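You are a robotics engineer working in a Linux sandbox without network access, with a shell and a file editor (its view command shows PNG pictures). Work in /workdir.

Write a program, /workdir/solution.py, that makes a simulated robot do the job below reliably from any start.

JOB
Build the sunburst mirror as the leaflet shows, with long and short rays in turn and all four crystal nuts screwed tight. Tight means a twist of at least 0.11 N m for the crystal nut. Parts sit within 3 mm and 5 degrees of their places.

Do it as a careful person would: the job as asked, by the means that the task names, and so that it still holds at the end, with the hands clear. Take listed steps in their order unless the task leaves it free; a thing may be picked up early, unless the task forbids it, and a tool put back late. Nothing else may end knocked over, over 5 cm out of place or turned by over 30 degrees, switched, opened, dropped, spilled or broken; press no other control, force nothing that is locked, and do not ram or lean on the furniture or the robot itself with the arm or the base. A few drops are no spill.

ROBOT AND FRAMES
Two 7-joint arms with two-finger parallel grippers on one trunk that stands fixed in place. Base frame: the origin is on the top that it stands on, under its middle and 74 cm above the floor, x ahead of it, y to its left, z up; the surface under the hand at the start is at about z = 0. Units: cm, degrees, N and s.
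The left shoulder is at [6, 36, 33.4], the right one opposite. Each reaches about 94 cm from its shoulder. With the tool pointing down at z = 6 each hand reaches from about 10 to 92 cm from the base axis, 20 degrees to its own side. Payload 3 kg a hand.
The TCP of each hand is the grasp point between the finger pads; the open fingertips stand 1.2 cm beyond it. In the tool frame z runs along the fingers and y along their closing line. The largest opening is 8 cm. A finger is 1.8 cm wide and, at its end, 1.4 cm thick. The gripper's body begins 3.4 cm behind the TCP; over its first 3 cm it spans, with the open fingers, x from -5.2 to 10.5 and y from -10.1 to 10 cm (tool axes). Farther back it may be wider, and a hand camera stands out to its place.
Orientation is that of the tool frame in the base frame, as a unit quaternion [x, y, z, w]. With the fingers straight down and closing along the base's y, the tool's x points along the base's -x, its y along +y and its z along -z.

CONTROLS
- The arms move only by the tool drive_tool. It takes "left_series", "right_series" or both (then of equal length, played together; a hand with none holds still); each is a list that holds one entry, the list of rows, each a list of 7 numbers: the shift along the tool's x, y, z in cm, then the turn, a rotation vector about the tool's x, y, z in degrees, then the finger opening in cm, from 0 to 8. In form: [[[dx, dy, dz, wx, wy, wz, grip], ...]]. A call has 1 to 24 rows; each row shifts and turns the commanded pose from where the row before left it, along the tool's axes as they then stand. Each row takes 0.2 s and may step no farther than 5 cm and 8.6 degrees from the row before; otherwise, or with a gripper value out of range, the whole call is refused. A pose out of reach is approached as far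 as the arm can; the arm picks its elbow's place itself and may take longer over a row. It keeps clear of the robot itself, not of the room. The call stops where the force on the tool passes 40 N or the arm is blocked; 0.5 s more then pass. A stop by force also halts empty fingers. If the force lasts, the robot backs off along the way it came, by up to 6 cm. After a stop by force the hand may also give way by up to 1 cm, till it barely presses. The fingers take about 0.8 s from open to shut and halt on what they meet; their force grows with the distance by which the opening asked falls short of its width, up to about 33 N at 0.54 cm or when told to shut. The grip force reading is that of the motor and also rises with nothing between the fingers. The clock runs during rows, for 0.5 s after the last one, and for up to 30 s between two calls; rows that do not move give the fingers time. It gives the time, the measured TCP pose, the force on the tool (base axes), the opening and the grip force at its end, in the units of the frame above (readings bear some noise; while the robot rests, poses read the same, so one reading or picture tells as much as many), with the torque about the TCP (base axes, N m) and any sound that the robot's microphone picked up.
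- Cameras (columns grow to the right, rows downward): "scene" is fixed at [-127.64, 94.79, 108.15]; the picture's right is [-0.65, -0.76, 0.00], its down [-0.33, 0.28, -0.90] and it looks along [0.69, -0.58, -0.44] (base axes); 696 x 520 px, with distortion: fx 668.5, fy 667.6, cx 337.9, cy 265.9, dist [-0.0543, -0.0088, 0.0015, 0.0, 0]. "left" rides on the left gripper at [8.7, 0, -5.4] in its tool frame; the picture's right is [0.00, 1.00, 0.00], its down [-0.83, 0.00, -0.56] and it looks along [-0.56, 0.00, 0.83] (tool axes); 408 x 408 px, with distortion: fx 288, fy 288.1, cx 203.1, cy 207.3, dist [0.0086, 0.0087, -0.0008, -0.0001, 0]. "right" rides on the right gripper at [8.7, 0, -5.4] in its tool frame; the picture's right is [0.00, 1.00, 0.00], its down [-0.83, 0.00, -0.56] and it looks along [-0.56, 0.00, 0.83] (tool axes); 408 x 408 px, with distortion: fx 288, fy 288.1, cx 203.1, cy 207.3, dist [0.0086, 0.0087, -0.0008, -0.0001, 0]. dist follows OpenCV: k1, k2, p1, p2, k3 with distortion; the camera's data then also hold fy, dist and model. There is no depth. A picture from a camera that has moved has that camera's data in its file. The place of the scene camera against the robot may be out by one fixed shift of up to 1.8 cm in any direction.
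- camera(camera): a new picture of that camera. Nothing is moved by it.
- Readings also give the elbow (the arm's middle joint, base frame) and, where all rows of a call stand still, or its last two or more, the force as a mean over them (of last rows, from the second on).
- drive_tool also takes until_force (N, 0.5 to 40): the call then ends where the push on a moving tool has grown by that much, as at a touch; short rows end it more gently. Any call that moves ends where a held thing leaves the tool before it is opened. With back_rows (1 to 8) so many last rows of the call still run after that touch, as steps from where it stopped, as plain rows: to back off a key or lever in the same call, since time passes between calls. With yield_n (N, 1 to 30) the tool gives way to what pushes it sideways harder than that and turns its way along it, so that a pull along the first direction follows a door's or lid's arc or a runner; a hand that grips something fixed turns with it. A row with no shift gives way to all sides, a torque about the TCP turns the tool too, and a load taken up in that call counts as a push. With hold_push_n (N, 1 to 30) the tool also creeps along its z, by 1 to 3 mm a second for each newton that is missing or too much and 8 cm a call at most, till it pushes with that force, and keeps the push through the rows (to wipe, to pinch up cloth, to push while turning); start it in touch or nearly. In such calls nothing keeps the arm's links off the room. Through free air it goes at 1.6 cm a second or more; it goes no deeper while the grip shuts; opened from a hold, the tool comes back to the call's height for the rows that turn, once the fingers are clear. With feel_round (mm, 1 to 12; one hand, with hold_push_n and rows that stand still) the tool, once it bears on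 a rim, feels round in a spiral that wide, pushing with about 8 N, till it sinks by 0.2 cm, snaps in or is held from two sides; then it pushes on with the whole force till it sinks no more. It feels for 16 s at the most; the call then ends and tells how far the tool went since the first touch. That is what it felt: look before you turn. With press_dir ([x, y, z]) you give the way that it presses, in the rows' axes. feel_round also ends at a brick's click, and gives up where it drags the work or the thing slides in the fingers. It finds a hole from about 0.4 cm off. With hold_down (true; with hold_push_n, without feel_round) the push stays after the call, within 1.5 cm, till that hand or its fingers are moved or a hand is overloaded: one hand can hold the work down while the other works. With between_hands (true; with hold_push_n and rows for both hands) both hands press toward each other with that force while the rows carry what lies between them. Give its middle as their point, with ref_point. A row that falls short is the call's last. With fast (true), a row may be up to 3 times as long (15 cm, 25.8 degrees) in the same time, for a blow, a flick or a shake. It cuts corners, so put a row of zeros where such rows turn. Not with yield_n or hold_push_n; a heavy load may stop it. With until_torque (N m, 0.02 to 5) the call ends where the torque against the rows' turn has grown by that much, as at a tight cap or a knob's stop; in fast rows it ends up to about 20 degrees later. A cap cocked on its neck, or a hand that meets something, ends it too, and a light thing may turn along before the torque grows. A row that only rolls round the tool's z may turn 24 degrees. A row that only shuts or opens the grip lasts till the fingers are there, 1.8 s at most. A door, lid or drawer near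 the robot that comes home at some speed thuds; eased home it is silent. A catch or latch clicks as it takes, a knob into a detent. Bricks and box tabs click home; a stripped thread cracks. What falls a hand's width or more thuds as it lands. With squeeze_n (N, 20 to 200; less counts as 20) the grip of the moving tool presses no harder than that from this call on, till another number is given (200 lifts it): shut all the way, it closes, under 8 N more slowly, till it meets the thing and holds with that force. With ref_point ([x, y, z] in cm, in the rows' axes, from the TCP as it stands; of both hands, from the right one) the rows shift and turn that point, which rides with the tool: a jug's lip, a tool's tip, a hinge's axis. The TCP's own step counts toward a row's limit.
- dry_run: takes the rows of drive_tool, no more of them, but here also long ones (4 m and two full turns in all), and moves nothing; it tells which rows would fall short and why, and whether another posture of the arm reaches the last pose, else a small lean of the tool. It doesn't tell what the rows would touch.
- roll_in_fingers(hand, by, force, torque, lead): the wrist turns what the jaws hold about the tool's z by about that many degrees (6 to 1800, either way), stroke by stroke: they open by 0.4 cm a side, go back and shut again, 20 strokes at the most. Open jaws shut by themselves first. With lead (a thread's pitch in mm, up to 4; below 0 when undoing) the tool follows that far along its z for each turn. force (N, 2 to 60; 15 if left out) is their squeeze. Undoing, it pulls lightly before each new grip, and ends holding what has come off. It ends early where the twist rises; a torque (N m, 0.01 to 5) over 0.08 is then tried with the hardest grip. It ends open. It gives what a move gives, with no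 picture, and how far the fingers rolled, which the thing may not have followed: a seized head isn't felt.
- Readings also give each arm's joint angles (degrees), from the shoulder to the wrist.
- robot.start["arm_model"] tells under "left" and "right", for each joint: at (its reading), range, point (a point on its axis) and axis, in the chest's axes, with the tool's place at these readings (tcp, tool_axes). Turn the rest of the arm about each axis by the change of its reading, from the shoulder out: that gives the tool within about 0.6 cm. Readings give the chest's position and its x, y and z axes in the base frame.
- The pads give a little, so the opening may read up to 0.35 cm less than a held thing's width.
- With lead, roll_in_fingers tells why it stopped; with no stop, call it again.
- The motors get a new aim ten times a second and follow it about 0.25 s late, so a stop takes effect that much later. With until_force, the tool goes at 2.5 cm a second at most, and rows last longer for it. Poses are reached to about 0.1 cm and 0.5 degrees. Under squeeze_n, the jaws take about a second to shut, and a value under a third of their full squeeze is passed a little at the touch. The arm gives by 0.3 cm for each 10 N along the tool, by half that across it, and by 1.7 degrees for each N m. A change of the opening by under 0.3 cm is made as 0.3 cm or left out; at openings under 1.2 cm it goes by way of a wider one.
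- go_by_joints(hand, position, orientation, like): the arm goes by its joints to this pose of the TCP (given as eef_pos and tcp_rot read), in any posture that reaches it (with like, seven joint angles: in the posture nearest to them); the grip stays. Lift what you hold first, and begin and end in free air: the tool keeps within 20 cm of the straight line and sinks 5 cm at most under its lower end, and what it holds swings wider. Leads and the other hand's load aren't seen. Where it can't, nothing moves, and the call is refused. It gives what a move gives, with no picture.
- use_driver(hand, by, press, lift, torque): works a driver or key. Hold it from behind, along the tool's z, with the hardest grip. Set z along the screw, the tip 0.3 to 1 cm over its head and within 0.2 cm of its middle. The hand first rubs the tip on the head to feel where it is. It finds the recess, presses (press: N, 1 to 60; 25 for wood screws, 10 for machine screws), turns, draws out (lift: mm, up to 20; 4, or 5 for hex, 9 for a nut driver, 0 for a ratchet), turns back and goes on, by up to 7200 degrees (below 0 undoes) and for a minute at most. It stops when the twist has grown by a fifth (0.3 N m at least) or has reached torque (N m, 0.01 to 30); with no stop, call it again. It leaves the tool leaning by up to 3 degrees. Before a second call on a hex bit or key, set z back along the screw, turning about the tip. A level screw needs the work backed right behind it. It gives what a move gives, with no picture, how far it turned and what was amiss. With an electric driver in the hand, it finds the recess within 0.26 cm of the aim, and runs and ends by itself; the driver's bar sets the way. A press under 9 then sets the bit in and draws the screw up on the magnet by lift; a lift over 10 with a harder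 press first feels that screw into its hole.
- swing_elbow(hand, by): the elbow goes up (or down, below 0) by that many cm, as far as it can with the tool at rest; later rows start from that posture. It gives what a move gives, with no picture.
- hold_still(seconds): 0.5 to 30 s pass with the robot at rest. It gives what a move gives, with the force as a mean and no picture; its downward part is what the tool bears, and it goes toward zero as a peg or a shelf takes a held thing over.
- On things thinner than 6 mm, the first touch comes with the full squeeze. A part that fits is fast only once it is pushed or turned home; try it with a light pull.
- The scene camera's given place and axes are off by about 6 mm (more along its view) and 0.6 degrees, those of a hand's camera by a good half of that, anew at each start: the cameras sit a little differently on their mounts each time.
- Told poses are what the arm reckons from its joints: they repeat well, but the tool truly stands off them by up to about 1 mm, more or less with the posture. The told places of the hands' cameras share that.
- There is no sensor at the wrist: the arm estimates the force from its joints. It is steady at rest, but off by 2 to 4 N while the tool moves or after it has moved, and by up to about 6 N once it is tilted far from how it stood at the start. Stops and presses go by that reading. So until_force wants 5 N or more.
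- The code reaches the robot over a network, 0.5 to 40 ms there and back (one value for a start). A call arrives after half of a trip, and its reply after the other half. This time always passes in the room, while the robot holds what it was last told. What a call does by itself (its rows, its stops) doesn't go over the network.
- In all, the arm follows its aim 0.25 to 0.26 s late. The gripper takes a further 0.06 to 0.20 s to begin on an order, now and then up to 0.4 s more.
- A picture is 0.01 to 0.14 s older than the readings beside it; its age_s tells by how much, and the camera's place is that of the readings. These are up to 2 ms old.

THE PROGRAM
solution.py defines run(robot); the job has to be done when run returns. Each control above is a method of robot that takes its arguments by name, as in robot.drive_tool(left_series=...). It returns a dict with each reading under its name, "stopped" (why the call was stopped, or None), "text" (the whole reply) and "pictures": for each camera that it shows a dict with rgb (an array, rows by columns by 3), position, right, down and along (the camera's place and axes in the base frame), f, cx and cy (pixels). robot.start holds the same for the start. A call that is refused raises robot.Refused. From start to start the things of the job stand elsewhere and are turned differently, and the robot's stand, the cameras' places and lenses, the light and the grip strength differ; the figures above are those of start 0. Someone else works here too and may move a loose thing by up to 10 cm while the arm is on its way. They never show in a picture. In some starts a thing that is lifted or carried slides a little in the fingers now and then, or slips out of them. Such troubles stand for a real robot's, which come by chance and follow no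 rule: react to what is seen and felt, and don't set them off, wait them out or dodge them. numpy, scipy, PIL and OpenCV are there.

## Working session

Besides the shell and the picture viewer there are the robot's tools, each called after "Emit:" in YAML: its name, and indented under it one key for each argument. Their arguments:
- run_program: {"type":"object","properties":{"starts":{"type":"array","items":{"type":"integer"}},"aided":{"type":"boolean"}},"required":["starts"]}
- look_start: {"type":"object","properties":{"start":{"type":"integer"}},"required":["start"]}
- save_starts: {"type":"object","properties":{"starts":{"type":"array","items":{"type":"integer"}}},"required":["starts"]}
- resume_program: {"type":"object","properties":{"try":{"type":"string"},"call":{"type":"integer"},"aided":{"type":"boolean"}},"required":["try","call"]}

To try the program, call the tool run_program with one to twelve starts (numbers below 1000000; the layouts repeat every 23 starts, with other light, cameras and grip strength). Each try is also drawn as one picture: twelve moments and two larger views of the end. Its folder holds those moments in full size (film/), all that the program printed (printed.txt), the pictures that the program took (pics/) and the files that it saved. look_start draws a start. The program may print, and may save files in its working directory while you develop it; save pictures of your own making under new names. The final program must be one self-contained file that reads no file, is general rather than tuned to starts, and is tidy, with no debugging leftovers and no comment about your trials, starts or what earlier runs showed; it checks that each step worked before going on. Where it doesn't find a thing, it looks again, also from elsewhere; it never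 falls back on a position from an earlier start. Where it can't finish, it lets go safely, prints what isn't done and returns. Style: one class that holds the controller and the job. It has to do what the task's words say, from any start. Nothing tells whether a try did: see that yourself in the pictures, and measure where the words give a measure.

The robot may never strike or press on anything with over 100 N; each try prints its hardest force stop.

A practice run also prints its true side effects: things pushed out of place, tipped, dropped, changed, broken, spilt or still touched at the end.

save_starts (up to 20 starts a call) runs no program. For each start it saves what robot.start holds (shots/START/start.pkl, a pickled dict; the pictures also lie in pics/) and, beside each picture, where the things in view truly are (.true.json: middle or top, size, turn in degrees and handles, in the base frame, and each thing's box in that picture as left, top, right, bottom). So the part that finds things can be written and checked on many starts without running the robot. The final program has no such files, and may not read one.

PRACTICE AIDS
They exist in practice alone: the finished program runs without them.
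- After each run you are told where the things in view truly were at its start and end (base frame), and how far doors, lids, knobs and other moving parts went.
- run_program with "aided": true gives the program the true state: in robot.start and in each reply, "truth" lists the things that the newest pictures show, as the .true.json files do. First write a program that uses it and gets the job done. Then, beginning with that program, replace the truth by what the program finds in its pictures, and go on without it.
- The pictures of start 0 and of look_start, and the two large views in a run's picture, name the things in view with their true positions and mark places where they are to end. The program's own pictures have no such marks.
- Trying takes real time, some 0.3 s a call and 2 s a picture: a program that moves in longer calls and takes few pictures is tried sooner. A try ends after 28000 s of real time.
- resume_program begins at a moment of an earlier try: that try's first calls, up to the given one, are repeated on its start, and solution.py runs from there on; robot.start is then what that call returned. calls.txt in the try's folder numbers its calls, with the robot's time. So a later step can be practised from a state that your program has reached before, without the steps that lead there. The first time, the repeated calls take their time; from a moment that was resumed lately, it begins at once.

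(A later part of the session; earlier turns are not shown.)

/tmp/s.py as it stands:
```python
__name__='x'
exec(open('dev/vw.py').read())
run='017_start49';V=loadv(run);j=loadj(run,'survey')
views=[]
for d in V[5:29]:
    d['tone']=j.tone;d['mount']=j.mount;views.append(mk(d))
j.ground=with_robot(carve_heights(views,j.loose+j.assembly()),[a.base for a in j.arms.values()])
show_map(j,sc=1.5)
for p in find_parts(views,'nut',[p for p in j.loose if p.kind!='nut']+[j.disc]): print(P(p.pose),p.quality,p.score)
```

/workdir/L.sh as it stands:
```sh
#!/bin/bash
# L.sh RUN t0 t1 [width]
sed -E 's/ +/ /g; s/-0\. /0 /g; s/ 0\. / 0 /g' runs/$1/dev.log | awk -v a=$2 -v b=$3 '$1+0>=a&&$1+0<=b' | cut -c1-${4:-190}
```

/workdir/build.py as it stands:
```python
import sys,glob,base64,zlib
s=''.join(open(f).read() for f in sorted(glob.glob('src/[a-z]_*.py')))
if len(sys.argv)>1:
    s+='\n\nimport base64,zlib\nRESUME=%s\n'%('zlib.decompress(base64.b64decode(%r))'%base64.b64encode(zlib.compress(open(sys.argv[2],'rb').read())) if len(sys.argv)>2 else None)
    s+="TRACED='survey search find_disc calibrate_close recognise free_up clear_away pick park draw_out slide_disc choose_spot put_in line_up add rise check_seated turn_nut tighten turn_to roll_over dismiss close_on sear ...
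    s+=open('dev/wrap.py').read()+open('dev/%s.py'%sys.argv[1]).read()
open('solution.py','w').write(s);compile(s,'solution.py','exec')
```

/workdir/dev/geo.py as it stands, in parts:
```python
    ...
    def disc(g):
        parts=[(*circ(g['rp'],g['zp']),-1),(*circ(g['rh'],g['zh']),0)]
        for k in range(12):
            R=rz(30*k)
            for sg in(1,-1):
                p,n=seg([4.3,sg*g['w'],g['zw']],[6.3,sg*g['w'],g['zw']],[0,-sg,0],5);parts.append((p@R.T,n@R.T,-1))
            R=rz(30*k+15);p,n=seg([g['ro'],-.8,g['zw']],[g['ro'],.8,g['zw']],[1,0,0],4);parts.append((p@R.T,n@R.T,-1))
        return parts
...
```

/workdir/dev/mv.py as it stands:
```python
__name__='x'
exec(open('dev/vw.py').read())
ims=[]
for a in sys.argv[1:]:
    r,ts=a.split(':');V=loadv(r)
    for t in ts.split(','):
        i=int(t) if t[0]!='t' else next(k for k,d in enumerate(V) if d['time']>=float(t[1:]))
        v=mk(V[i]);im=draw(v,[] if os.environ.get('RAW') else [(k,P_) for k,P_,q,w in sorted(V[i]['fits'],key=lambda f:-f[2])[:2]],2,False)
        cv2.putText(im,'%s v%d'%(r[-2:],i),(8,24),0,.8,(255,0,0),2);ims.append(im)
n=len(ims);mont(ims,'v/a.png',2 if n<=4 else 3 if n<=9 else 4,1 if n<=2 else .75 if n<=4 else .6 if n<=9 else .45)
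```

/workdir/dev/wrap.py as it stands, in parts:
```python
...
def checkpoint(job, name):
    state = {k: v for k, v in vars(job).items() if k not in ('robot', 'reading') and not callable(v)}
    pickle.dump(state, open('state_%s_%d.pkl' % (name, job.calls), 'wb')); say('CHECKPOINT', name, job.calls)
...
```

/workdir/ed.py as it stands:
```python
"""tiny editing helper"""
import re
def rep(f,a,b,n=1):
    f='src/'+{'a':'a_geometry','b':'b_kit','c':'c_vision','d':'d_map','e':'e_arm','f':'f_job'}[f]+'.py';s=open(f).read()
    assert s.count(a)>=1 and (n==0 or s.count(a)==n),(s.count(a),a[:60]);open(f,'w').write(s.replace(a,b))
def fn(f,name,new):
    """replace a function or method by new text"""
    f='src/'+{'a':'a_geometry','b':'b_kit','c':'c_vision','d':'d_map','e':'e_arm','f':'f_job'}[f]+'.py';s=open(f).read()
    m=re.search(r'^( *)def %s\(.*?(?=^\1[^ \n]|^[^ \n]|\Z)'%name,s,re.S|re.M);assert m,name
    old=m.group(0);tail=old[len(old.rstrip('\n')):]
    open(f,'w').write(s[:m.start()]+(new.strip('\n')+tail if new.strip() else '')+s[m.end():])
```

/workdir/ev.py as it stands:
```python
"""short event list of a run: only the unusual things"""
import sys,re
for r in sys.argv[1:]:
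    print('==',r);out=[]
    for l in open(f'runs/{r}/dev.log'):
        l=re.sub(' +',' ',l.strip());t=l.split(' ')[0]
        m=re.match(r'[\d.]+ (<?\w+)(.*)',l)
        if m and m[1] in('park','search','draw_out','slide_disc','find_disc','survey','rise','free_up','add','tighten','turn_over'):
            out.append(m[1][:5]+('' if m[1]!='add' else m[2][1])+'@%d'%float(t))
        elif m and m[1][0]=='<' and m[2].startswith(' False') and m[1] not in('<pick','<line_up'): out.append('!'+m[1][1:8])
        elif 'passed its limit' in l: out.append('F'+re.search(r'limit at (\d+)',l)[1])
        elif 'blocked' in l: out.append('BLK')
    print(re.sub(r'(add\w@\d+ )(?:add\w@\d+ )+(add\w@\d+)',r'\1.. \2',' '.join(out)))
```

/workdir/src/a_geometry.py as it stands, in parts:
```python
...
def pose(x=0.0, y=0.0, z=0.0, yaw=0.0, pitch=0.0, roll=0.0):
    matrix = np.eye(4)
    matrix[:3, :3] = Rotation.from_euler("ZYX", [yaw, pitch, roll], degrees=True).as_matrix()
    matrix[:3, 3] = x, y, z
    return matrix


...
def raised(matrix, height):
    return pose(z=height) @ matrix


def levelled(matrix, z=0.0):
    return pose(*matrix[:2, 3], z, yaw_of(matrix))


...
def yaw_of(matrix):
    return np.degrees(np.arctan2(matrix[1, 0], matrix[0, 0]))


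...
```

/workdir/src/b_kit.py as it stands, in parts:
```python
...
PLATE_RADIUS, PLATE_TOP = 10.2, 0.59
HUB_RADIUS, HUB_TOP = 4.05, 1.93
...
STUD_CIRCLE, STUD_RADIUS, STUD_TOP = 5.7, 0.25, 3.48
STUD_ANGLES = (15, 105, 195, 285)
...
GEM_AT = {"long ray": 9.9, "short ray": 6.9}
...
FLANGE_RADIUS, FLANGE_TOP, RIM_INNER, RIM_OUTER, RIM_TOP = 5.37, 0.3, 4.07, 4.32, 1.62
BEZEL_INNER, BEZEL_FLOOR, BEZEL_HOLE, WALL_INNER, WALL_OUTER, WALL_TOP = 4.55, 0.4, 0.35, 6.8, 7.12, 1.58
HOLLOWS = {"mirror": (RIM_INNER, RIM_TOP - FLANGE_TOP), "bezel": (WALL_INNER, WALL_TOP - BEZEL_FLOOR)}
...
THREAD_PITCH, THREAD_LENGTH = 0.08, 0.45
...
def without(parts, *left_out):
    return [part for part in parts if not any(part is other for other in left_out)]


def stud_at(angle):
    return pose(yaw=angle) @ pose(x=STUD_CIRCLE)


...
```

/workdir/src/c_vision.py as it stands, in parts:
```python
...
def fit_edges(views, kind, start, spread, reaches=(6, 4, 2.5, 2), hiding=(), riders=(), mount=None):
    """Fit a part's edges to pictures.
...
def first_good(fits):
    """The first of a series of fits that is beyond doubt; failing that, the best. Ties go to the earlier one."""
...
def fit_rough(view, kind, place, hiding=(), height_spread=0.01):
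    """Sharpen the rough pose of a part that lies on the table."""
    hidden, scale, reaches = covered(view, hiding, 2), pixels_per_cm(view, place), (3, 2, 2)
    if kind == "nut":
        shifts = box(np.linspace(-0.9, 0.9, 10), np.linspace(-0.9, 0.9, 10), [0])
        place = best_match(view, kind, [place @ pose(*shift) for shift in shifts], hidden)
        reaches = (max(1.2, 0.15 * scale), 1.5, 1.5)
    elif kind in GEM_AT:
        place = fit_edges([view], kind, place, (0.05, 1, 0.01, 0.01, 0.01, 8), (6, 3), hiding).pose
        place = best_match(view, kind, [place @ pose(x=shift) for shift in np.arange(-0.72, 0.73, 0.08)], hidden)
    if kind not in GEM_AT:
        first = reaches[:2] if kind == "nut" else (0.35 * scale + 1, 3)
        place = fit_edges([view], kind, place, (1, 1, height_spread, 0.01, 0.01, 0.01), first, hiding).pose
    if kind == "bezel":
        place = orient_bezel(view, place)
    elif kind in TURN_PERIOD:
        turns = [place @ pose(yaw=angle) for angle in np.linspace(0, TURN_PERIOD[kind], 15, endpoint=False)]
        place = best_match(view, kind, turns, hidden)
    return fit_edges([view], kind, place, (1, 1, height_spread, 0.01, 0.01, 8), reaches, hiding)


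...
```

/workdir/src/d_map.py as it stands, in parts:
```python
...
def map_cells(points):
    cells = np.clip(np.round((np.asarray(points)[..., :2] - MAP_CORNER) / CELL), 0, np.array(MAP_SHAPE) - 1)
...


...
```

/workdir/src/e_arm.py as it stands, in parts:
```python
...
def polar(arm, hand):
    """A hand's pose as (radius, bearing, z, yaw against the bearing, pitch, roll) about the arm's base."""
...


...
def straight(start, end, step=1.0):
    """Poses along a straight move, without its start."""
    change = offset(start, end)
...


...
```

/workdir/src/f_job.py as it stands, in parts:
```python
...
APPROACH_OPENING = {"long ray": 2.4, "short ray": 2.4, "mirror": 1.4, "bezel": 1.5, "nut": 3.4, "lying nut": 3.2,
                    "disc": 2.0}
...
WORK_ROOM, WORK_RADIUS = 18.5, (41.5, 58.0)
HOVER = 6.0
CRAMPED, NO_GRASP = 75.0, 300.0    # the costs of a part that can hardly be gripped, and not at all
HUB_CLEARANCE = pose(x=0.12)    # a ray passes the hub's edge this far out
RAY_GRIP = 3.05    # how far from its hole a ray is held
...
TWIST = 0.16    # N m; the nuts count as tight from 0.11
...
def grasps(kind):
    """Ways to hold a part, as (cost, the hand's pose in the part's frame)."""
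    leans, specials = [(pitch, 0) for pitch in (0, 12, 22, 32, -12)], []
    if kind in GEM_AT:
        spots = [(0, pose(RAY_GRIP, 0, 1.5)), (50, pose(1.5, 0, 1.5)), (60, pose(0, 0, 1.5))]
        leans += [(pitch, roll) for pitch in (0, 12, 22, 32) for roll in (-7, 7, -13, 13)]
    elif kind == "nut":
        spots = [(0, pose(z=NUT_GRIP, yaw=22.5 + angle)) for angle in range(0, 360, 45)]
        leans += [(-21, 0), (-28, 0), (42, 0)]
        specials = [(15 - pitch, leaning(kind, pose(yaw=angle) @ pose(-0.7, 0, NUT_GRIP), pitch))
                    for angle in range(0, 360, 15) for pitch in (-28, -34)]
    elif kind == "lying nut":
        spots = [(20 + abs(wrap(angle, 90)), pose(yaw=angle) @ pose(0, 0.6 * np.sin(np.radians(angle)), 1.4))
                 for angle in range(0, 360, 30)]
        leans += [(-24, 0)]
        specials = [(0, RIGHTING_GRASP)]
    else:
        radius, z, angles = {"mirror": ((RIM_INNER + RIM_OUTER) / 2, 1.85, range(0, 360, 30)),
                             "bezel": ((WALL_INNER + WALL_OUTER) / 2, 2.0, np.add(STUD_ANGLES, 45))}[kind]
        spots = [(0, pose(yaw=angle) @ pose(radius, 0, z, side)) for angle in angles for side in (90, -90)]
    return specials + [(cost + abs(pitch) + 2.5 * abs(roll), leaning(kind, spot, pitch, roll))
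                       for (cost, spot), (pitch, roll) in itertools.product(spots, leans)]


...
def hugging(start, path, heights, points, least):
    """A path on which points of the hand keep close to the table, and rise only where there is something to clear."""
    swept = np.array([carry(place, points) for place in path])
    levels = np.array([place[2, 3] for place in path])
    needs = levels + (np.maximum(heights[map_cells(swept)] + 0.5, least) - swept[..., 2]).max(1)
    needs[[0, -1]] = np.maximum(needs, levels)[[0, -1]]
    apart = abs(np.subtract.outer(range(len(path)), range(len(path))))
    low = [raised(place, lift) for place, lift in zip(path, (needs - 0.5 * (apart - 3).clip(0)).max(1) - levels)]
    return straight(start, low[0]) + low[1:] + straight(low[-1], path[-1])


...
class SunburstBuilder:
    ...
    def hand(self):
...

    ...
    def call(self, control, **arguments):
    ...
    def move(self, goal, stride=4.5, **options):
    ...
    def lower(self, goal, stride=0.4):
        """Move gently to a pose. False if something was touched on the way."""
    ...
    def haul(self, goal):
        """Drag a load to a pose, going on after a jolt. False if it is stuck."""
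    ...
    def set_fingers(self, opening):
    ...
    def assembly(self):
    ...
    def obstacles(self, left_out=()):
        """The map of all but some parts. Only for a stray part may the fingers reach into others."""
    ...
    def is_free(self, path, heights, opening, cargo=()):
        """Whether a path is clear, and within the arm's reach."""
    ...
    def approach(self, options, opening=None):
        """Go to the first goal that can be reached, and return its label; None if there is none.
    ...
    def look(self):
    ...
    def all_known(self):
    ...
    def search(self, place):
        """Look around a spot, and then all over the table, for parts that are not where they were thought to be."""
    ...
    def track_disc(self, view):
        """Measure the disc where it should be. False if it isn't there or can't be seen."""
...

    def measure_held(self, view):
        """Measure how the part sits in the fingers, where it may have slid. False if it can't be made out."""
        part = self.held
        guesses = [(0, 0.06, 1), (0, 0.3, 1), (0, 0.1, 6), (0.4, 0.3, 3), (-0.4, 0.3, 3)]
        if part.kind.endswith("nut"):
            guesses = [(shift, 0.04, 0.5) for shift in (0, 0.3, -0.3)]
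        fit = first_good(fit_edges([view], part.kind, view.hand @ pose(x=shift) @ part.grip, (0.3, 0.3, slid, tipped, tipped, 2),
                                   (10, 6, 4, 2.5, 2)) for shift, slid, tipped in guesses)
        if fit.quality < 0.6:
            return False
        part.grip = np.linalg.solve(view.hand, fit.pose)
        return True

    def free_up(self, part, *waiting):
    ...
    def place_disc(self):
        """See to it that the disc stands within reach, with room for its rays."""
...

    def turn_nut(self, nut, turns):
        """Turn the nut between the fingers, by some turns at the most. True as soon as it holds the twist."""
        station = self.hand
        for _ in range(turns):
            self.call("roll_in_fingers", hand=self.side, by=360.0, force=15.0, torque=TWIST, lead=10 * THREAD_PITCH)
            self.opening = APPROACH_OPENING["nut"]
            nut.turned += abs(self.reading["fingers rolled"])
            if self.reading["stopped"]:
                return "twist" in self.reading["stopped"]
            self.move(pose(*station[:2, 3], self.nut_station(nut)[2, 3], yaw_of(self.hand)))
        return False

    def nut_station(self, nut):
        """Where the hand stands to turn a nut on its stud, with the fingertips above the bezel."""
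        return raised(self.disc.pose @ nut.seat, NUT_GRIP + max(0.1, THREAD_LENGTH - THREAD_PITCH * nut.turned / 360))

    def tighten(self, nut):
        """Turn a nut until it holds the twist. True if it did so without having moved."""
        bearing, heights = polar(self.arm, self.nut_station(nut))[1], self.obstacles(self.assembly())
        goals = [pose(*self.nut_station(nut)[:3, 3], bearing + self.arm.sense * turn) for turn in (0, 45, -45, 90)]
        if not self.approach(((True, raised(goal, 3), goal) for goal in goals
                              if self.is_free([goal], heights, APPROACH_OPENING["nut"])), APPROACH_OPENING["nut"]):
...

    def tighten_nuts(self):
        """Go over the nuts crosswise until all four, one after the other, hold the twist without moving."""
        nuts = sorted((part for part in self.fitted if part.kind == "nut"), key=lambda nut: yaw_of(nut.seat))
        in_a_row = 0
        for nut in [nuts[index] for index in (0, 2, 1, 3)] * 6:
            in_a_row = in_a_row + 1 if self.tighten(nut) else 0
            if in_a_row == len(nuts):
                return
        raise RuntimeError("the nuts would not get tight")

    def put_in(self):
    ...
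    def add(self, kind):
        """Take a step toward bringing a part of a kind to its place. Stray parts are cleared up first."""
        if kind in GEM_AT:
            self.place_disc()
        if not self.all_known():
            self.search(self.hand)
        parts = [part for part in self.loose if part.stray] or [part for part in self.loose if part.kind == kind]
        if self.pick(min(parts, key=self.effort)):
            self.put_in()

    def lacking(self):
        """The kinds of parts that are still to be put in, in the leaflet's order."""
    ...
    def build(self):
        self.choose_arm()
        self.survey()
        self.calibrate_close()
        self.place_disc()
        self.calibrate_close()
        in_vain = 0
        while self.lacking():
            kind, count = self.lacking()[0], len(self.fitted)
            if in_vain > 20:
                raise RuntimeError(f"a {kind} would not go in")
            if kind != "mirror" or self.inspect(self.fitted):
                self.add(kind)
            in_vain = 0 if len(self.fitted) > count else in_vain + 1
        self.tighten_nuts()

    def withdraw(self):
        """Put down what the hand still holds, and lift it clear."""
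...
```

```bash
cd /workdir && export OMP_NUM_THREADS=1 OPENBLAS_NUM_THREADS=1 && ./L.sh 046_start243 0 2000 170; RAW=1 python dev/mv.py 046_start243:0,1
```

```text
 969.5 .816 hold_ (33.22,-2.02,6.20 y96.3 t0.5) w1.96 F [0.3, -0.2, -2.4] T -0.09 q [ 21 37 147 -38 -18] 
 971.1 .817 hold_ (33.22,-2.02,6.19 y96.3 t0.5) w1.96 F [0.1, -0.3, -2.4] T -0.08 q [ 21 37 147 -38 -18] 
 972.2 .818 drive 2 (33.22,-2.02,6.19 y96.3 t0.5) w3.35 F [0.1, -0.2, -2.2] T -0.08 q [ 21 37 147 -38 -18] 
 972.2 look v0
 972.2 turn_nut nut(32.14,-1.97,2.67 y152.2 t0.0) 2
 992.4 .820 roll_ (33.22,-2.22,6.01 y-84.0 t0.5) w3.17 F [-0.6, 1.6, -0.2] T -0.06 q [ 18 -23 148 24 118] | fingers rolled: 360.0 strokes: 3
 993.3 .821 drive 2 (33.17,-2.12,5.90 y-84.0 t0.3) w3.46 F [-0.5, -0.1, -0.6] T 0.06 q [ 18 -24 148 27 116] 
1020.2 .822 roll_ (33.21,-2.24,5.82 y-84.1 t0.1) w3.18 F [0.2, 1.2, -0.4] T 0.11 q [ 18 -23 148 25 117] | fingers rolled: 360.0 strokes: 3
1021.1 .823 drive 2 (33.21,-2.03,5.79 y-84.1 t0.1) w3.48 F [-1.1, -0.8, 0.9] T 0.14 q [ 18 -23 148 25 118] 
1021.1 <turn_nut False cpu0
1022.3 .824 drive 3 (33.16,-1.94,10.79 y-84.1 t0.2) w3.48 F [-1.5, -0.6, -1.3] T 0.16 q [ 12 -51 149 23 119] 
1022.3 look v1
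1022.3 CHECKPOINT end 825
```

View /workdir/v/a.png

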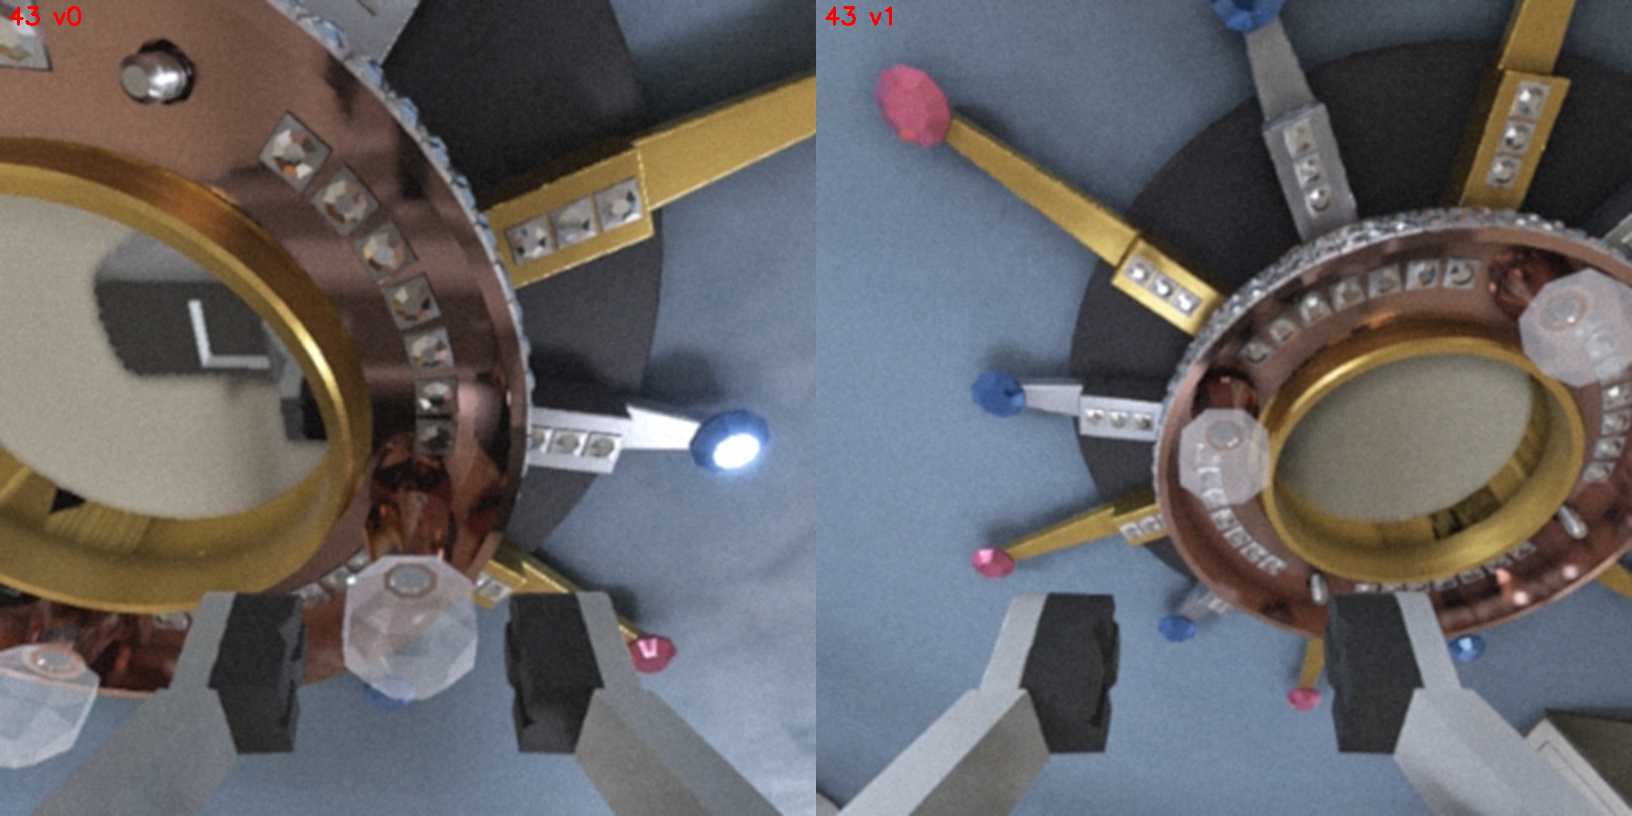

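```bash
cd /workdir && export OMP_NUM_THREADS=1 OPENBLAS_NUM_THREADS=1 && cat > /tmp/e.py <<'E'
import sys; sys.path.insert(0,'.')
from ed import *
rep('f','''HOVER = 6.0
''','''HOVER = 6.0
SLIDE_ROOM = 1.0    # a carried part keeps this far above others, as it may slide down in the fingers
''')
rep('f','heights[map_cells(swept)] + 0.5, least)','heights[map_cells(swept)] + SLIDE_ROOM, least)')
fn('f','measure_held','''    def measure_held(self, view):
        """Measure how the part sits in the fingers, where it may have slid. False if it can't be made out."""
        part = self.held
        guesses = [(0, 0, 0.06, 1), (0, 0, 0.3, 1), (0, 0, 0.1, 6), (0, -0.5, 0.3, 3), (0.4, 0, 0.3, 3), (-0.4, 0, 0.3, 3)]
        if part.kind.endswith("nut"):
            guesses = [(x, 0, 0.04, 0.5) for x in (0, 0.3, -0.3)]
        fit = first_good(fit_edges([view], part.kind, view.hand @ pose(x, 0, z) @ part.grip,
                                   (0.3, 0.3, slid, tipped, tipped, 2), (10, 6, 4, 2.5, 2)) for x, z, slid, tipped in guesses)
        if fit.quality < 0.6:
            return False
        part.grip = np.linalg.solve(view.hand, fit.pose)
        return True
''')
fn('f','turn_nut','''    def turn_nut(self, nut, turns):
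        """Turn the nut between the fingers, by some turns at the most. True as soon as it holds the twist.

        If the fingers shut on nothing, it no longer counts as fitted.
        """
        station = self.hand
        self.call("hold_still", seconds=0.5)
        if self.hand[2, 3] > station[2, 3] + 0.05:    # the hand was still giving way after a touch
            self.move(station)
        for _ in range(turns):
            self.call("roll_in_fingers", hand=self.side, by=360.0, force=15.0, torque=TWIST, lead=10 * THREAD_PITCH)
            self.opening = APPROACH_OPENING["nut"]
            nut.turned += abs(self.reading["fingers rolled"])
            if self.width < 1:
                self.fitted = without(self.fitted, nut)
                return False
            if self.reading["stopped"]:
                return "twist" in self.reading["stopped"]
            self.move(pose(*station[:2, 3], self.nut_station(nut)[2, 3], yaw_of(self.hand)))
        return False
''')
fn('f','tighten_nuts','''    def tighten_nuts(self):
        """Go over the nuts crosswise until all four in a row hold the twist without moving. False if one is gone."""
        nuts = sorted((part for part in self.fitted if part.kind == "nut"), key=lambda nut: yaw_of(nut.seat))
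        in_a_row = 0
        for nut in [nuts[index] for index in (0, 2, 1, 3)] * 6:
            in_a_row = in_a_row + 1 if self.tighten(nut) else 0
            if in_a_row == len(nuts) or self.lacking():
                return not self.lacking()
        raise RuntimeError("the nuts would not get tight")
''')
rep('f','''        while self.lacking():
''','''        while self.lacking() or not self.tighten_nuts():
''')
rep('f','''in_vain + 1
        self.tighten_nuts()
''','''in_vain + 1
''')
rep('f','''        if kind in GEM_AT:
            self.place_disc()
        if not self.all_known():
            self.search(self.hand)
        parts = [''','''        self.place_disc()
        parts = [''')
fn('f','slide_disc','''    def handles(self, way):
        """Ways to pull the disc along, as (cost, the hand's pose at the start and at the end).

        The hand takes a leading stud, with a finger squarely behind it, or else the mirror's rim.
        """
        heading, middle = way / np.linalg.norm(way), self.disc.pose[:3, 3]
        if "mirror" not in self.lacking():
            for angle, pitch, side in itertools.product(STUD_ANGLES, (0, 12, 22), (90, -90)):
                grasp = self.disc.pose @ pose(yaw=angle + 45) @ pose(RIM_MIDDLE, 0, HUB_TOP + 2.3 + pitch / 75, side, pitch)
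                yield 0.5 * pitch - 10 * (grasp[:3, 3] - middle) @ heading, grasp, pose(*way) @ grasp
            return
        trailed = 1 - np.exp(-np.linalg.norm(way) / 20)
        for angle, pitch, side, askew in itertools.product(STUD_ANGLES, (0, 12, 22, 32), (90, -90), range(-60, 61, 15)):
            stud = self.disc.pose @ stud_at(angle)
            lever = (stud[:3, 3] - middle) / STUD_CIRCLE
            lead = lever @ heading
            lever = (1 - trailed) * lever + trailed * heading
            end = middle + way + STUD_CIRCLE * lever / np.linalg.norm(lever)
            yaw = np.degrees(np.arctan2(way[1], way[0])) + side + askew
            if lead > 0:
                yield (abs(askew) + 0.5 * pitch - 60 * lead,
                       *(pose(*point[:2], STUD_TOP + 0.15, yaw, pitch) for point in (stud[:3, 3], end)))

    def slide_disc(self):
        """Pull the disc toward the work spot."""
        way, heights = self.spot[:3, 3] - levelled(self.disc.pose)[:3, 3], self.obstacles(self.assembly())
        options = sorted(self.handles(way), key=lambda option: option[0] + 0.1 * abs(polar(self.arm, option[1])[3]))
        chosen = self.approach((((grasp, goal), grasp @ pose(z=HOVER), grasp, goal) for _, grasp, goal in options
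                                if self.is_free(straight(goal, grasp) + [grasp @ pose(z=HOVER)], heights, 2.0)),
                               APPROACH_OPENING["disc" if "mirror" in self.lacking() else "mirror"])
        if chosen is None:
            raise RuntimeError("the disc can't be slid to where there is room")
        (grasp, goal), opening = chosen, self.opening
        handle = np.linalg.solve(self.disc.pose, grasp)
        if not self.track_disc(self.look()):
            return
        grasp[:2, 3] = (self.disc.pose @ handle)[:2, 3]
        if self.move(grasp @ pose(z=2)) and self.lower(grasp):
            self.set_fingers(0)
            if self.width > 0.1:
                arrived = self.haul(raised(goal, 0.1))
                self.disc.pose = pose(*(self.hand - grasp)[:2, 3]) @ self.disc.pose
                if not arrived:
                    self.ground[map_cells(self.disc.pose[:3, 3] + way / np.linalg.norm(way) * (PLATE_RADIUS + 1))] = 1
            self.set_fingers(opening)
        self.move(self.hand @ pose(z=HOVER))
''')
rep('f','"mirror": ((RIM_INNER + RIM_OUTER) / 2, 1.85','"mirror": (RIM_MIDDLE, 1.85')
rep('b','''BEZEL_INNER, BEZEL_FLOOR''','''RIM_MIDDLE = (RIM_INNER + RIM_OUTER) / 2
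BEZEL_INNER, BEZEL_FLOOR''',0)
E
python /tmp/e.py; grep -n "RIM_MIDDLE" src/*.py | cut -c1-120; grep -n "def first_good" -A12 src/c_vision.py; cat > dev/m9.py <<'E'
def main(j):
    j.mirages=[];j.missed=[]
    try:
        in_vain=0
        while j.lacking() or not j.tighten_nuts():
            n=len(j.fitted);j.add(j.lacking()[0]);in_vain=0 if len(j.fitted)>n else in_vain+1
            if in_vain>12: raise RuntimeError('vain')
    finally:
        checkpoint(j,'last');j.withdraw()
E
python build.py m9 runs/045_start244/state_end_828.pkl
```

```text
src/b_kit.py:14:RIM_MIDDLE = (RIM_INNER + RIM_OUTER) / 2
src/b_kit.py:145:    floor = np.vstack([round_edge(-RIM_MIDDLE = (RIM_INNER + RIM_OUTER) / 2
src/f_job.py:76:        radius, z, angles = {"mirror": (RIM_MIDDLE, 1.85, range(0, 360, 30)),
src/f_job.py:965:                grasp = self.disc.pose @ pose(yaw=angle + 45) @ pose(RIM_MIDDLE, 0, HUB_TOP + 2.3 + pit
294:def first_good(fits):
295-    """The first of a series of fits that is beyond doubt; failing that, the best. Ties go to the earlier one."""
296-    best = next(fits)
297-    while best.quality < 0.85 and (fit := next(fits, None)):
298-        if fit.quality > best.quality + 0.05:
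299-            best = fit
300-    return best
301-
302-
303-TURN_PERIOD = {"disc": 30, "bezel": 90, "nut": 45}
304-
305-
306-def orient_bezel(view, place):Traceback (most recent call last):
  File "/workdir/build.py", line 7, in <module>
    open('solution.py','w').write(s);compile(s,'solution.py','exec')
                                     ~~~~~~~^^^^^^^^^^^^^^^^^^^^^^^^
  File "solution.py", line 240
    floor = np.vstack([round_edge(-RIM_MIDDLE = (RIM_INNER + RIM_OUTER) / 2
                                  ^^^^^^^^^^^^^
SyntaxError: expression cannot contain assignment, perhaps you meant "=="?
```

```bash
cd /workdir && cp /tmp/src_bak11/b_kit.py src/b_kit.py && cat > /tmp/e.py <<'E'
import sys; sys.path.insert(0,'.')
from ed import *
rep('b','''\nBEZEL_INNER, BEZEL_FLOOR''','''\nRIM_MIDDLE = (RIM_INNER + RIM_OUTER) / 2
BEZEL_INNER, BEZEL_FLOOR''')
E
python /tmp/e.py; diff /tmp/src_bak11/b_kit.py src/b_kit.py; python build.py m9 runs/045_start244/state_end_828.pkl
```

```text
13a14
> RIM_MIDDLE = (RIM_INNER + RIM_OUTER) / 2
```

Emit:
resume_program:
  try: "045_start244"
  call: 951

```text
start 244: the program ran to its end; ended at 2121 s after 203 calls; force stops 0; side effects: none; picture: runs/047_start244/film.png
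truly, at the start (base frame, cm): backing disc middle [28.0, -36.4, 1.7], turned -123.0 degrees; long gold ray middle [8.9, -10.6, 0.6], turned 88.0 degrees; long gold ray middle [15.5, -8.6, 0.6], turned 120.0 degrees; long gold ray middle [49.3, -13.2, 0.6], turned 116.0 degrees; short silver ray middle [38.6, -11.5, 0.6], turned 89.0 degrees; long gold ray middle [15.1, -61.2, 0.6], turned -71.0 degrees; short silver ray middle [21.8, -58.4, 0.6], turned -76.0 degrees; long gold ray middle [27.7, -58.0, 0.6], turned -89.0 degrees; short silver ray middle [32.7, -57.4, 0.6], turned -88.0 degrees; long gold ray middle [36.8, -60.7, 0.6], turned -95.0 degrees; short silver ray middle [42.8, -61.5, 0.6], turned -103.0 degrees; gold-rimmed mirror middle [37.7, -77.8, 0.8], turned -120.0 degrees; copper bezel middle [28.3, 13.7, 0.8], turned -60.0 degrees; crystal nut middle [13.2, -71.9, 1.6], turned -106.0 degrees; crystal nut middle [20.3, -72.0, 1.6], turned -108.0 degrees; crystal nut middle [26.5, -68.7, 1.6], turned -92.0 degrees
truly, at the end (base frame, cm): backing disc middle [49.8, -1.7, 1.7], turned -140.0 degrees; long gold ray middle [46.2, -11.1, 1.2], turned -112.0 degrees; short silver ray middle [56.4, 3.9, 1.2], turned 39.0 degrees; long gold ray middle [53.3, 7.8, 1.2], turned 69.0 degrees; short silver ray middle [57.9, -4.6, 1.2], turned -21.0 degrees; long gold ray middle [59.6, 0.1, 1.2], turned 11.0 degrees; short silver ray middle [48.3, 6.8, 1.2], turned 99.0 degrees; long gold ray middle [39.9, -3.6, 1.2], turned -168.0 degrees; short silver ray middle [41.7, 1.3, 1.2], turned 160.0 degrees; long gold ray middle [43.3, 6.2, 1.2], turned 129.0 degrees; short silver ray middle [51.3, -10.1, 1.2], turned -78.0 degrees; long gold ray middle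 [56.4, -9.4, 1.2], turned -49.0 degrees; short silver ray middle [43.2, -7.2, 1.2], turned -139.0 degrees; gold-rimmed mirror middle [49.7, -1.5, 2.6], turned -52.0 degrees; copper bezel middle [49.7, -1.6, 2.9], turned -141.0 degrees; crystal nut middle [46.5, -6.3, 4.1], turned 134.0 degrees
t 2121.2 fitted 18 cpu 30
```

```bash
cd /workdir && python ev.py 047_start244 | cut -c1-700; ./L.sh 047_start244 1400 1470 150 | grep -A12 slide_disc | grep -v " fit " | head -24; python build.py m9 runs/045_start243/state_end_815.pkl
```

```text
== 047_start244
addn@1404 slide@1404 find_@1420 searc@1445 find_@1462 addn@1478 park@1488 !turn_nu addn@1663 rise@1663 !turn_nu tight@1842 !tighten tight@1894 !tighten tight@1947 !tighten tight@1995 !tighten tight@2043 tight@2063 tight@2082 tight@2099 rise@2119
1404.1 slide_disc
1405.5 .829 drive 2 (34.91,-1.56,33.06 y50.0 t19.9) w1.36 F [0.0, 2.0, 1.1] T 0.04 q [ -5 32 121 2 -2] 
1408.0 .830 drive 10 (56.09,-8.54,10.16 y12.2 t0.2) w1.36 F [1.3, 1.6, 1.4] T 0.12 q [ 26 16 122 -12 25] 
1408.0 look v0
1409.3 .832 drive 2 (56.05,-8.44,6.23 y12.2 t0.3) w1.36 F [0.9, 1.1, 0.5] T 0.01 q [ 31 14 122 -14 26] 
1411.1 .833 drive 6 (56.19,-8.55,4.23 y12.7 t0.2) w1.36 F [0.5, 1.4, 0.4] T -0.03 q [ 33 13 121 -15 26] 
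```

Emit:
resume_program:
  try: "045_start243"
  call: 934

```text
start 243: the program ran to its end; ended at 2277 s after 144 calls; force stops 0; side effects: none; picture: runs/048_start243/film.png
truly, at the start (base frame, cm): backing disc middle [30.9, -32.1, 1.7], turned -102.0 degrees; long gold ray middle [18.1, -6.8, 0.6], turned 71.0 degrees; short silver ray middle [11.5, -20.3, 0.6], turned 57.0 degrees; long gold ray middle [26.8, -7.2, 0.6], turned 94.0 degrees; short silver ray middle [32.2, -14.1, 0.6], turned 69.0 degrees; long gold ray middle [47.4, -11.8, 0.6], turned 98.0 degrees; short silver ray middle [38.1, -11.5, 0.6], turned 76.0 degrees; long gold ray middle [9.9, -56.2, 0.6], turned -69.0 degrees; short silver ray middle [22.7, -57.5, 0.6], turned -90.0 degrees; long gold ray middle [17.2, -54.3, 0.6], turned -108.0 degrees; short silver ray middle [32.5, -54.1, 0.6], turned -94.0 degrees; long gold ray middle [36.7, -57.6, 0.6], turned -92.0 degrees; short silver ray middle [41.9, -51.0, 0.6], turned -97.0 degrees; gold-rimmed mirror middle [35.3, -72.6, 0.8], turned -74.0 degrees; copper bezel middle [37.9, 11.9, 0.8], turned -125.0 degrees; crystal nut middle [27.1, -60.7, 1.6], turned -79.0 degrees
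truly, at the end (base frame, cm): backing disc middle [36.9, -5.0, 1.7], turned -133.0 degrees; long gold ray middle [44.3, -11.8, 1.2], turned -42.0 degrees; short silver ray middle [28.6, -3.1, 1.2], turned 167.0 degrees; long gold ray middle [39.2, 4.9, 1.2], turned 78.0 degrees; short silver ray middle [45.3, -7.0, 1.2], turned -13.0 degrees; long gold ray middle [46.6, -1.9, 1.2], turned 19.0 degrees; short silver ray middle [42.8, 1.4, 1.2], turned 49.0 degrees; long gold ray middle [27.3, -7.9, 1.2], turned -163.0 degrees; short silver ray middle [34.5, 3.2, 1.2], turned 107.0 degrees; long gold ray middle [29.6, 1.8, 1.2], turned 137.0 degrees; short silver ray middle [39.4, -13.2, 1.2], turned -74.0 degrees; long gold ray middle [34.7, -14.8, 1.2], turned -103.0 degrees; short silver ray middle [31.0, -11.4, 1.2], turned -133.0 degrees; gold-rimmed mirror middle [37.0, -5.0, 2.6], turned 1.0 degrees; copper bezel middle [36.9, -5.0, 2.9], turned -133.0 degrees; crystal nut middle [39.7, 0.0, 4.1], turned -1.0 degrees
t 2276.9 fitted 18 cpu 25
```

```bash
cd /workdir && python ev.py 048_start243 | cut -c1-700; ./L.sh 047_start244 1411 1480 150 | grep -vE "fit .* q0.[0-5]" | cut -c1-140 | head -50
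```

```text
== 048_start243
tight@1869 tight@1889 !turn_nu !tighten addn@1899 searc@1899 free_@1909 !free_up park@1933 park@1951 addn@1960 !turn_nu tight@2110 tight@2132 !tighten tight@2175 !tighten tight@2198 tight@2217 tight@2236 tight@2255 rise@2274
1411.1 .833 drive 6 (56.19,-8.55,4.23 y12.7 t0.2) w1.36 F [0.5, 1.4, 0.4] T -0.03 q [ 33 13 121 -15 26] 
1412.2 .834 drive 2 (56.19,-8.56,4.23 y12.7 t0.3) w0.35 F [0.7, 1.3, 0.7] T -0.03 q [ 33 13 121 -15 26] 
1418.2 .835 drive 18 (49.91,2.86,4.26 y12.6 t0.6) w0.31 F [2.5, -2.4, 1.6] T 0.1 q [ 35 13 118 -16 40] 
1419.7 .836 drive 2 (49.92,2.84,4.23 y12.6 t0.5) w1.44 F [0.6, 1.4, 1.6] T 0.03 q [ 35 13 118 -16 40] 
1420.8 .837 drive 3 (49.73,3.09,10.24 y12.2 t0.5) w1.44 F [0.7, 2.4, 0.4] T 0.09 q [ 27 16 119 -13 38] 
1420.8 find_disc
1422.6 .838 drive 6 (54.79,1.83,22.09 y38.1 t25.2) w1.44 F [0.1, 2.3, 2.4] T 0.02 q [ 36 21 83 -10 6] 
1424.1 .839 drive 2 (54.78,1.84,22.09 y38.1 t25.2) w7.96 F [0.2, 2.5, 2.4] T 0.03 q [ 36 21 83 -10 6] 
1424.1 look v1
1424.1 fit disc q0.87 n120 d [-0.41 0 0 0 0. 0 ] (50.83,-1.44,-0.00 y132.3 t0.0) 
1424.1 fit disc q0.90 n374 d [-0.03 -0.01 0 0.02 -0.04 0.5 ] (50.87,-1.46,0.00 y132.8 t0.0) 
1424.1 pick nut(29.21,-8.36,0.00 y117.5 t0.0)
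1424.1 turn_to (29.21,-8.36,0.00 y117.5 t0.0)
1426.5 .841 drive 2 (54.78,1.84,22.08 y38.0 t25.1) w3.43 F [0.0, 2.5, 2.3] T 0.04 q [ 36 21 83 -10 6] 
1429.1 .842 drive 10 (29.22,-8.35,8.87 y50.2 t0.3) w3.43 F [1.4, 2.6, -1.0] T 0.02 q [ 3 29 163 -5 4] 
1429.1 recognise nut(29.21,-8.36,0.00 y117.5 t0.0)
1429.1 look v2
1429.1 <recognise True cpu0
1429.1 close_on nut(29.29,-8.30,0.00 y128.9 t0.0) (0.00,0.00,2.90 y-67.5 t0.0)
1430.4 .844 drive 3 (29.36,-8.32,5.12 y61.5 t0.3) w3.43 F [1.8, 0.7, 0.2] T -0.05 q [ 12 18 160 -28 9] 
1432.4 .845 drive 7 (29.29,-8.26,2.86 y61.1 t0.2) w3.43 F [2.3, 0.8, -0.1] T -0.06 q [ 17 10 158 -34 14] 
1433.5 .846 drive 2 (29.29,-8.26,2.86 y61.1 t0.2) w1.99 F [2.0, 0.8, 0.1] T -0.06 q [ 17 10 158 -34 14] 
1434.4 .847 drive 2 (29.27,-8.26,3.85 y61.1 t0.2) w1.99 F [1.6, 0.7, -0.3] T 0.05 q [ 15 14 159 -32 12] 
1434.4 put_in
1439.0 .848 drive 20 (47.81,-6.28,7.30 y170.4 t0.3) w1.91 F [1.2, 1.5, -0.6] T 0.12 q [ 30 42 132 -40 -107] 
1439.0 line_up (-1.48,5.51,2.63 y105.0 t0.0) 1.8500000000000005 0.4
1439.0 look v3
1439.0 measure_held v3
1439.0 fit nut q0.71 n35 d [-0.06 -0.02 0 -0.01 0.07 -0.15] (47.86,-6.24,4.44 y-122.3 t0.2) 
1439.0 fit nut q0.61 n38 d [-0.14 0.34 -0.01 -0.11 -0.01 -0.03] (48.50,-6.42,4.43 y-122.2 t0.3) 
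1439.0 fit disc q0.64 n116 d [0 -0.04 0.04 0.01 0.01 0.22] (50.89,-1.44,0.04 y133.0 t0.0) 
1439.0 fit disc q0.64 n107 d [-0.3 -0.12 0.03 0.02 0.02 0.03] (50.89,-1.31,0.03 y132.8 t0.0) 
1440.3 .850 drive 2 (47.82,-6.24,6.85 y170.4 t0.2) w1.91 F [3.3, 6.0, -0.2] T 0.05 q [ 31 41 132 -41 -106] 
1440.3 line_up (-1.48,5.51,2.63 y105.0 t0.0) 1.3000000000000005 0.12
1440.3 look v4
1440.3 measure_held v4
1440.3 fit nut q0.65 n37 d [ 0.07 0.21 0 -0.01 0.01 -0.09] (48.31,-6.40,3.99 y-122.4 t0.2) 
1440.3 fit disc q0.67 n99 d [ 0.01 0.03 0.06 0.01 0.03 -0.01] (50.87,-1.45,0.06 y133.0 t0.0) 
1440.3 fit disc q0.65 n93 d [-0.29 0.03 0.03 0.01 0.01 0.19] (50.80,-1.38,0.03 y133.2 t0.0) 
1441.7 .852 drive 2 (47.52,-6.25,6.83 y170.8 t0.2) w1.91 F [6.4, 0.4, -0.4] T 0.04 q [ 31 41 132 -42 -106] 
1441.7 look v5
1441.7 measure_held v5
1441.7 fit nut q0.61 n38 d [-0.01 0.19 0 0.06 -0.06 0.09] (48.19,-6.50,3.97 y-121.8 t0.2) 
1441.7 fit nut q0.63 n38 d [ 0.1 -0.08 0.01 0.08 -0.06 0.06] (48.20,-6.50,3.98 y-121.9 t0.2) 
1441.7 fit disc q0.60 n91 d [-0.04 -0.05 0.04 0 0.04 -0.42] (50.54,-1.54,0.04 y132.6 t0.0) 
1443.0 .854 drive 2 (46.84,-6.13,6.85 y170.1 t0.0) w1.91 F [4.6, 1.0, -0.1] T -0.02 q [ 30 41 133 -41 -105] 
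1443.0 look v6
1443.0 measure_held v6
1443.0 fit nut q0.63 n38 d [-0.02 0.02 0 0.03 -0.01 0.02] (47.52,-6.38,3.99 y-122.5 t0.1) 
1443.0 <line_up False cpu1
```

View /workdir/runs/048_start243/film.png

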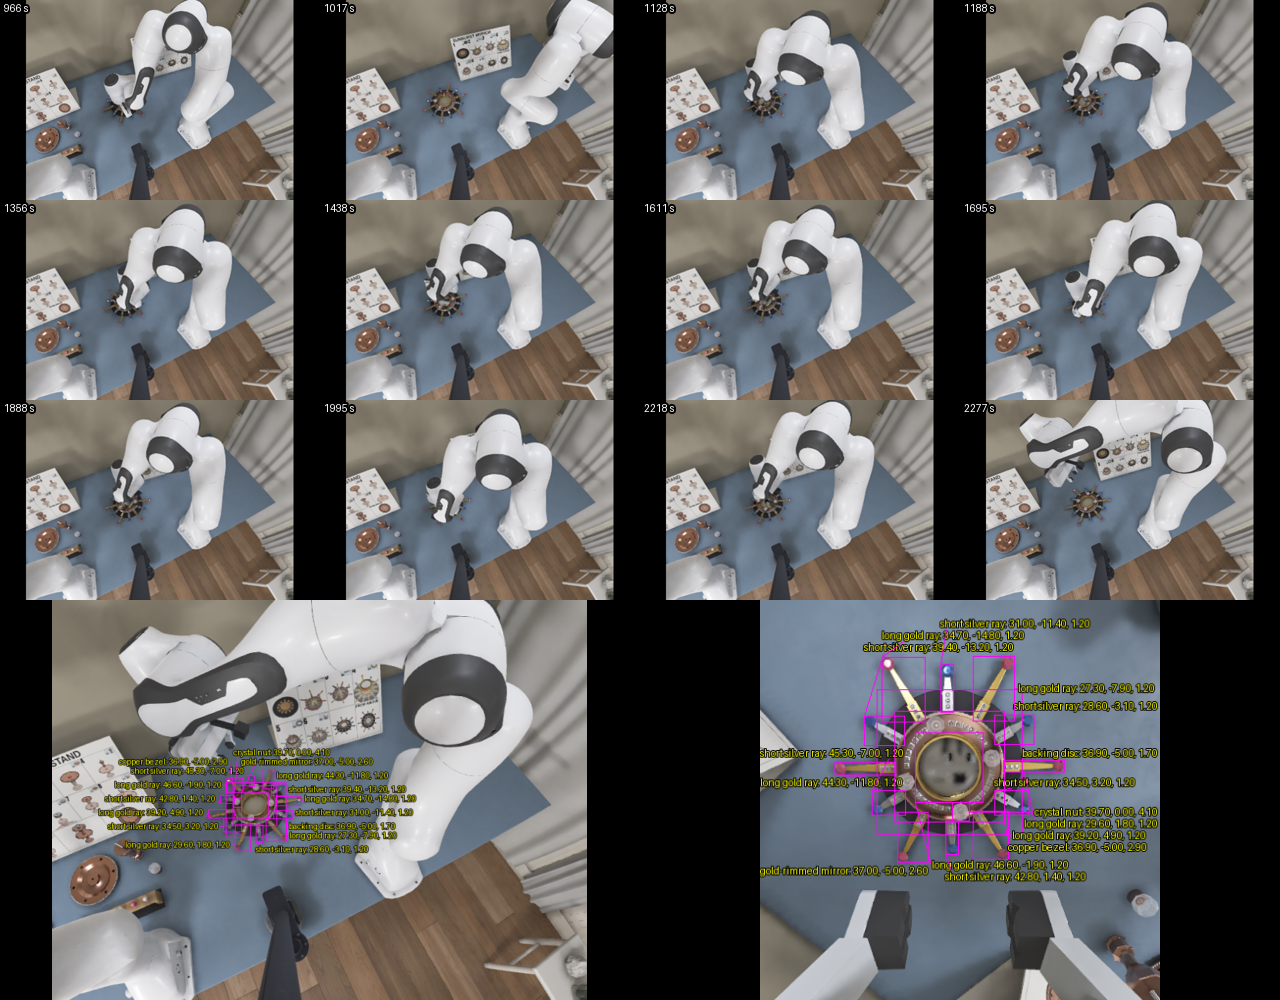

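```bash
cd /workdir && export OMP_NUM_THREADS=1 OPENBLAS_NUM_THREADS=1 && ./L.sh 047_start244 1443 1500 150 | grep -vE " fit " | cut -c1-120 | head -40; python dev/mv.py 047_start244:3,4,6,7
```

```text
1443.0 .854 drive 2 (46.84,-6.13,6.85 y170.1 t0.0) w1.91 F [4.6, 1.0, -0.1] T -0.02 q [ 30 41 133 -41 -105] 
1443.0 look v6
1443.0 measure_held v6
1443.0 <line_up False cpu1
1444.4 .856 drive 3 (46.66,-6.12,8.38 y170.4 t0.3) w0.00 F [-0.1, 2.2, 0.0] T -0.04 q [ 28 44 134 -38 -107] stopped in r
1445.7 .857 drive 4 (46.66,-6.12,12.37 y170.4 t0.3) w0.00 F [3.1, 1.5, 0.7] T 0.04 q [ 22 51 135 -31 -112] 
1445.7 search (47.33,-6.38,5.52 y-122.3 t0.3)
1445.7 search_around (47.33,-6.38,5.52 y-122.3 t0.3)
1447.4 .858 swing (46.67,-6.10,12.38 y170.4 t0.4) w0.00 F [0.3, -0.8, 1.7] T 0.18 q [ 14 13 136 -6 -130] | right hand ou
1452.6 .859 drive 23 (51.33,-3.46,21.99 y35.7 t25.0) w0.00 F [0.1, 1.9, 0.7] T 0.22 q [ 24 -5 101 2 -1] 
1454.3 .860 drive 2 (51.33,-3.46,21.98 y35.7 t25.0) w8.00 F [0.1, 2.1, 0.7] T 0.22 q [ 24 -5 101 2 -1] 
1454.3 look v7
1456.6 .862 drive 6 (55.05,-9.32,22.01 y68.5 t24.8) w8.00 F [0.8, 1.4, -0.4] T -0.05 q [ 20 -4 106 -13 -30] 
1457.5 .863 drive 2 (55.07,-9.34,22.04 y68.5 t24.8) w8.00 F [0.7, 1.5, -0.3] T -0.03 q [ 20 -4 106 -13 -30] 
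1457.5 look v8
1461.1 .865 drive 11 (47.09,1.93,21.96 y2.3 t25.2) w8.00 F [0.6, 2.9, 1.4] T 0.39 q [ 21 -3 105 16 28] 
1462.0 .866 drive 2 (47.09,1.93,21.96 y2.3 t25.2) w8.00 F [0.6, 2.8, 1.1] T 0.38 q [ 21 -3 105 16 28] 
1462.0 look v9
1462.0 take_strays [v7 v8 v9] (47.33,-6.38,5.52 y-122.3 t0.3)
1462.0 <take_strays None cpu13
1462.0 <search_around True cpu15
1462.0 <search None cpu15
1462.0 find_disc
1477.4 .868 drive 6 (53.73,1.44,21.99 y38.6 t25.0) w8.00 F [0.4, 2.8, -0.3] T 0.07 q [32 -4 87 2 -1] 
1478.3 .869 drive 2 (53.71,1.45,22.00 y38.5 t25.0) w8.00 F [0.1, 2.6, -0.2] T 0.07 q [32 -4 87 2 -1] 
1478.3 look v10
1478.3 <put_in None cpu18
1478.3 <add None cpu20
1478.3 add nut
1478.3 pick nut(46.61,-6.23,3.13 y15.2 t0.9)
1478.3 turn_to (46.61,-6.23,3.13 y15.2 t0.9)
1481.1 .871 drive 2 (53.72,1.45,21.99 y38.5 t25.0) w3.39 F [0.4, 2.7, -0.1] T 0.07 q [32 -4 87 2 -1] 
1482.7 .872 drive 5 (46.38,-6.12,12.05 y37.7 t0.9) w3.39 F [1.4, 3.0, 1.3] T 0.24 q [ 14 -4 138 1 -1] 
1482.7 recognise nut(46.61,-6.23,3.13 y15.2 t0.9)
1482.7 look v11
1482.7 <recognise True cpu0
1482.7 close_on nut(46.67,-6.12,3.06 y12.3 t0.8) (0.00,0.00,2.90 y22.5 t0.0)
1483.7 .874 drive 2 (46.66,-6.12,9.27 y34.9 t0.9) w3.39 F [-0.3, 0.4, 1.9] T 0.12 q [ 18 -4 137 1 1] 
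1486.2 .875 drive 10 (46.59,-6.09,6.03 y34.9 t0.9) w3.39 F [0.7, 0.5, 2.2] T 0.17 q [ 23 -3 136 2 1] 
1487.5 .876 drive 2 (46.59,-6.09,6.03 y34.9 t0.9) w1.95 F [1.4, 0.9, 2.4] T 0.15 q [ 23 -3 136 2 1] 
```

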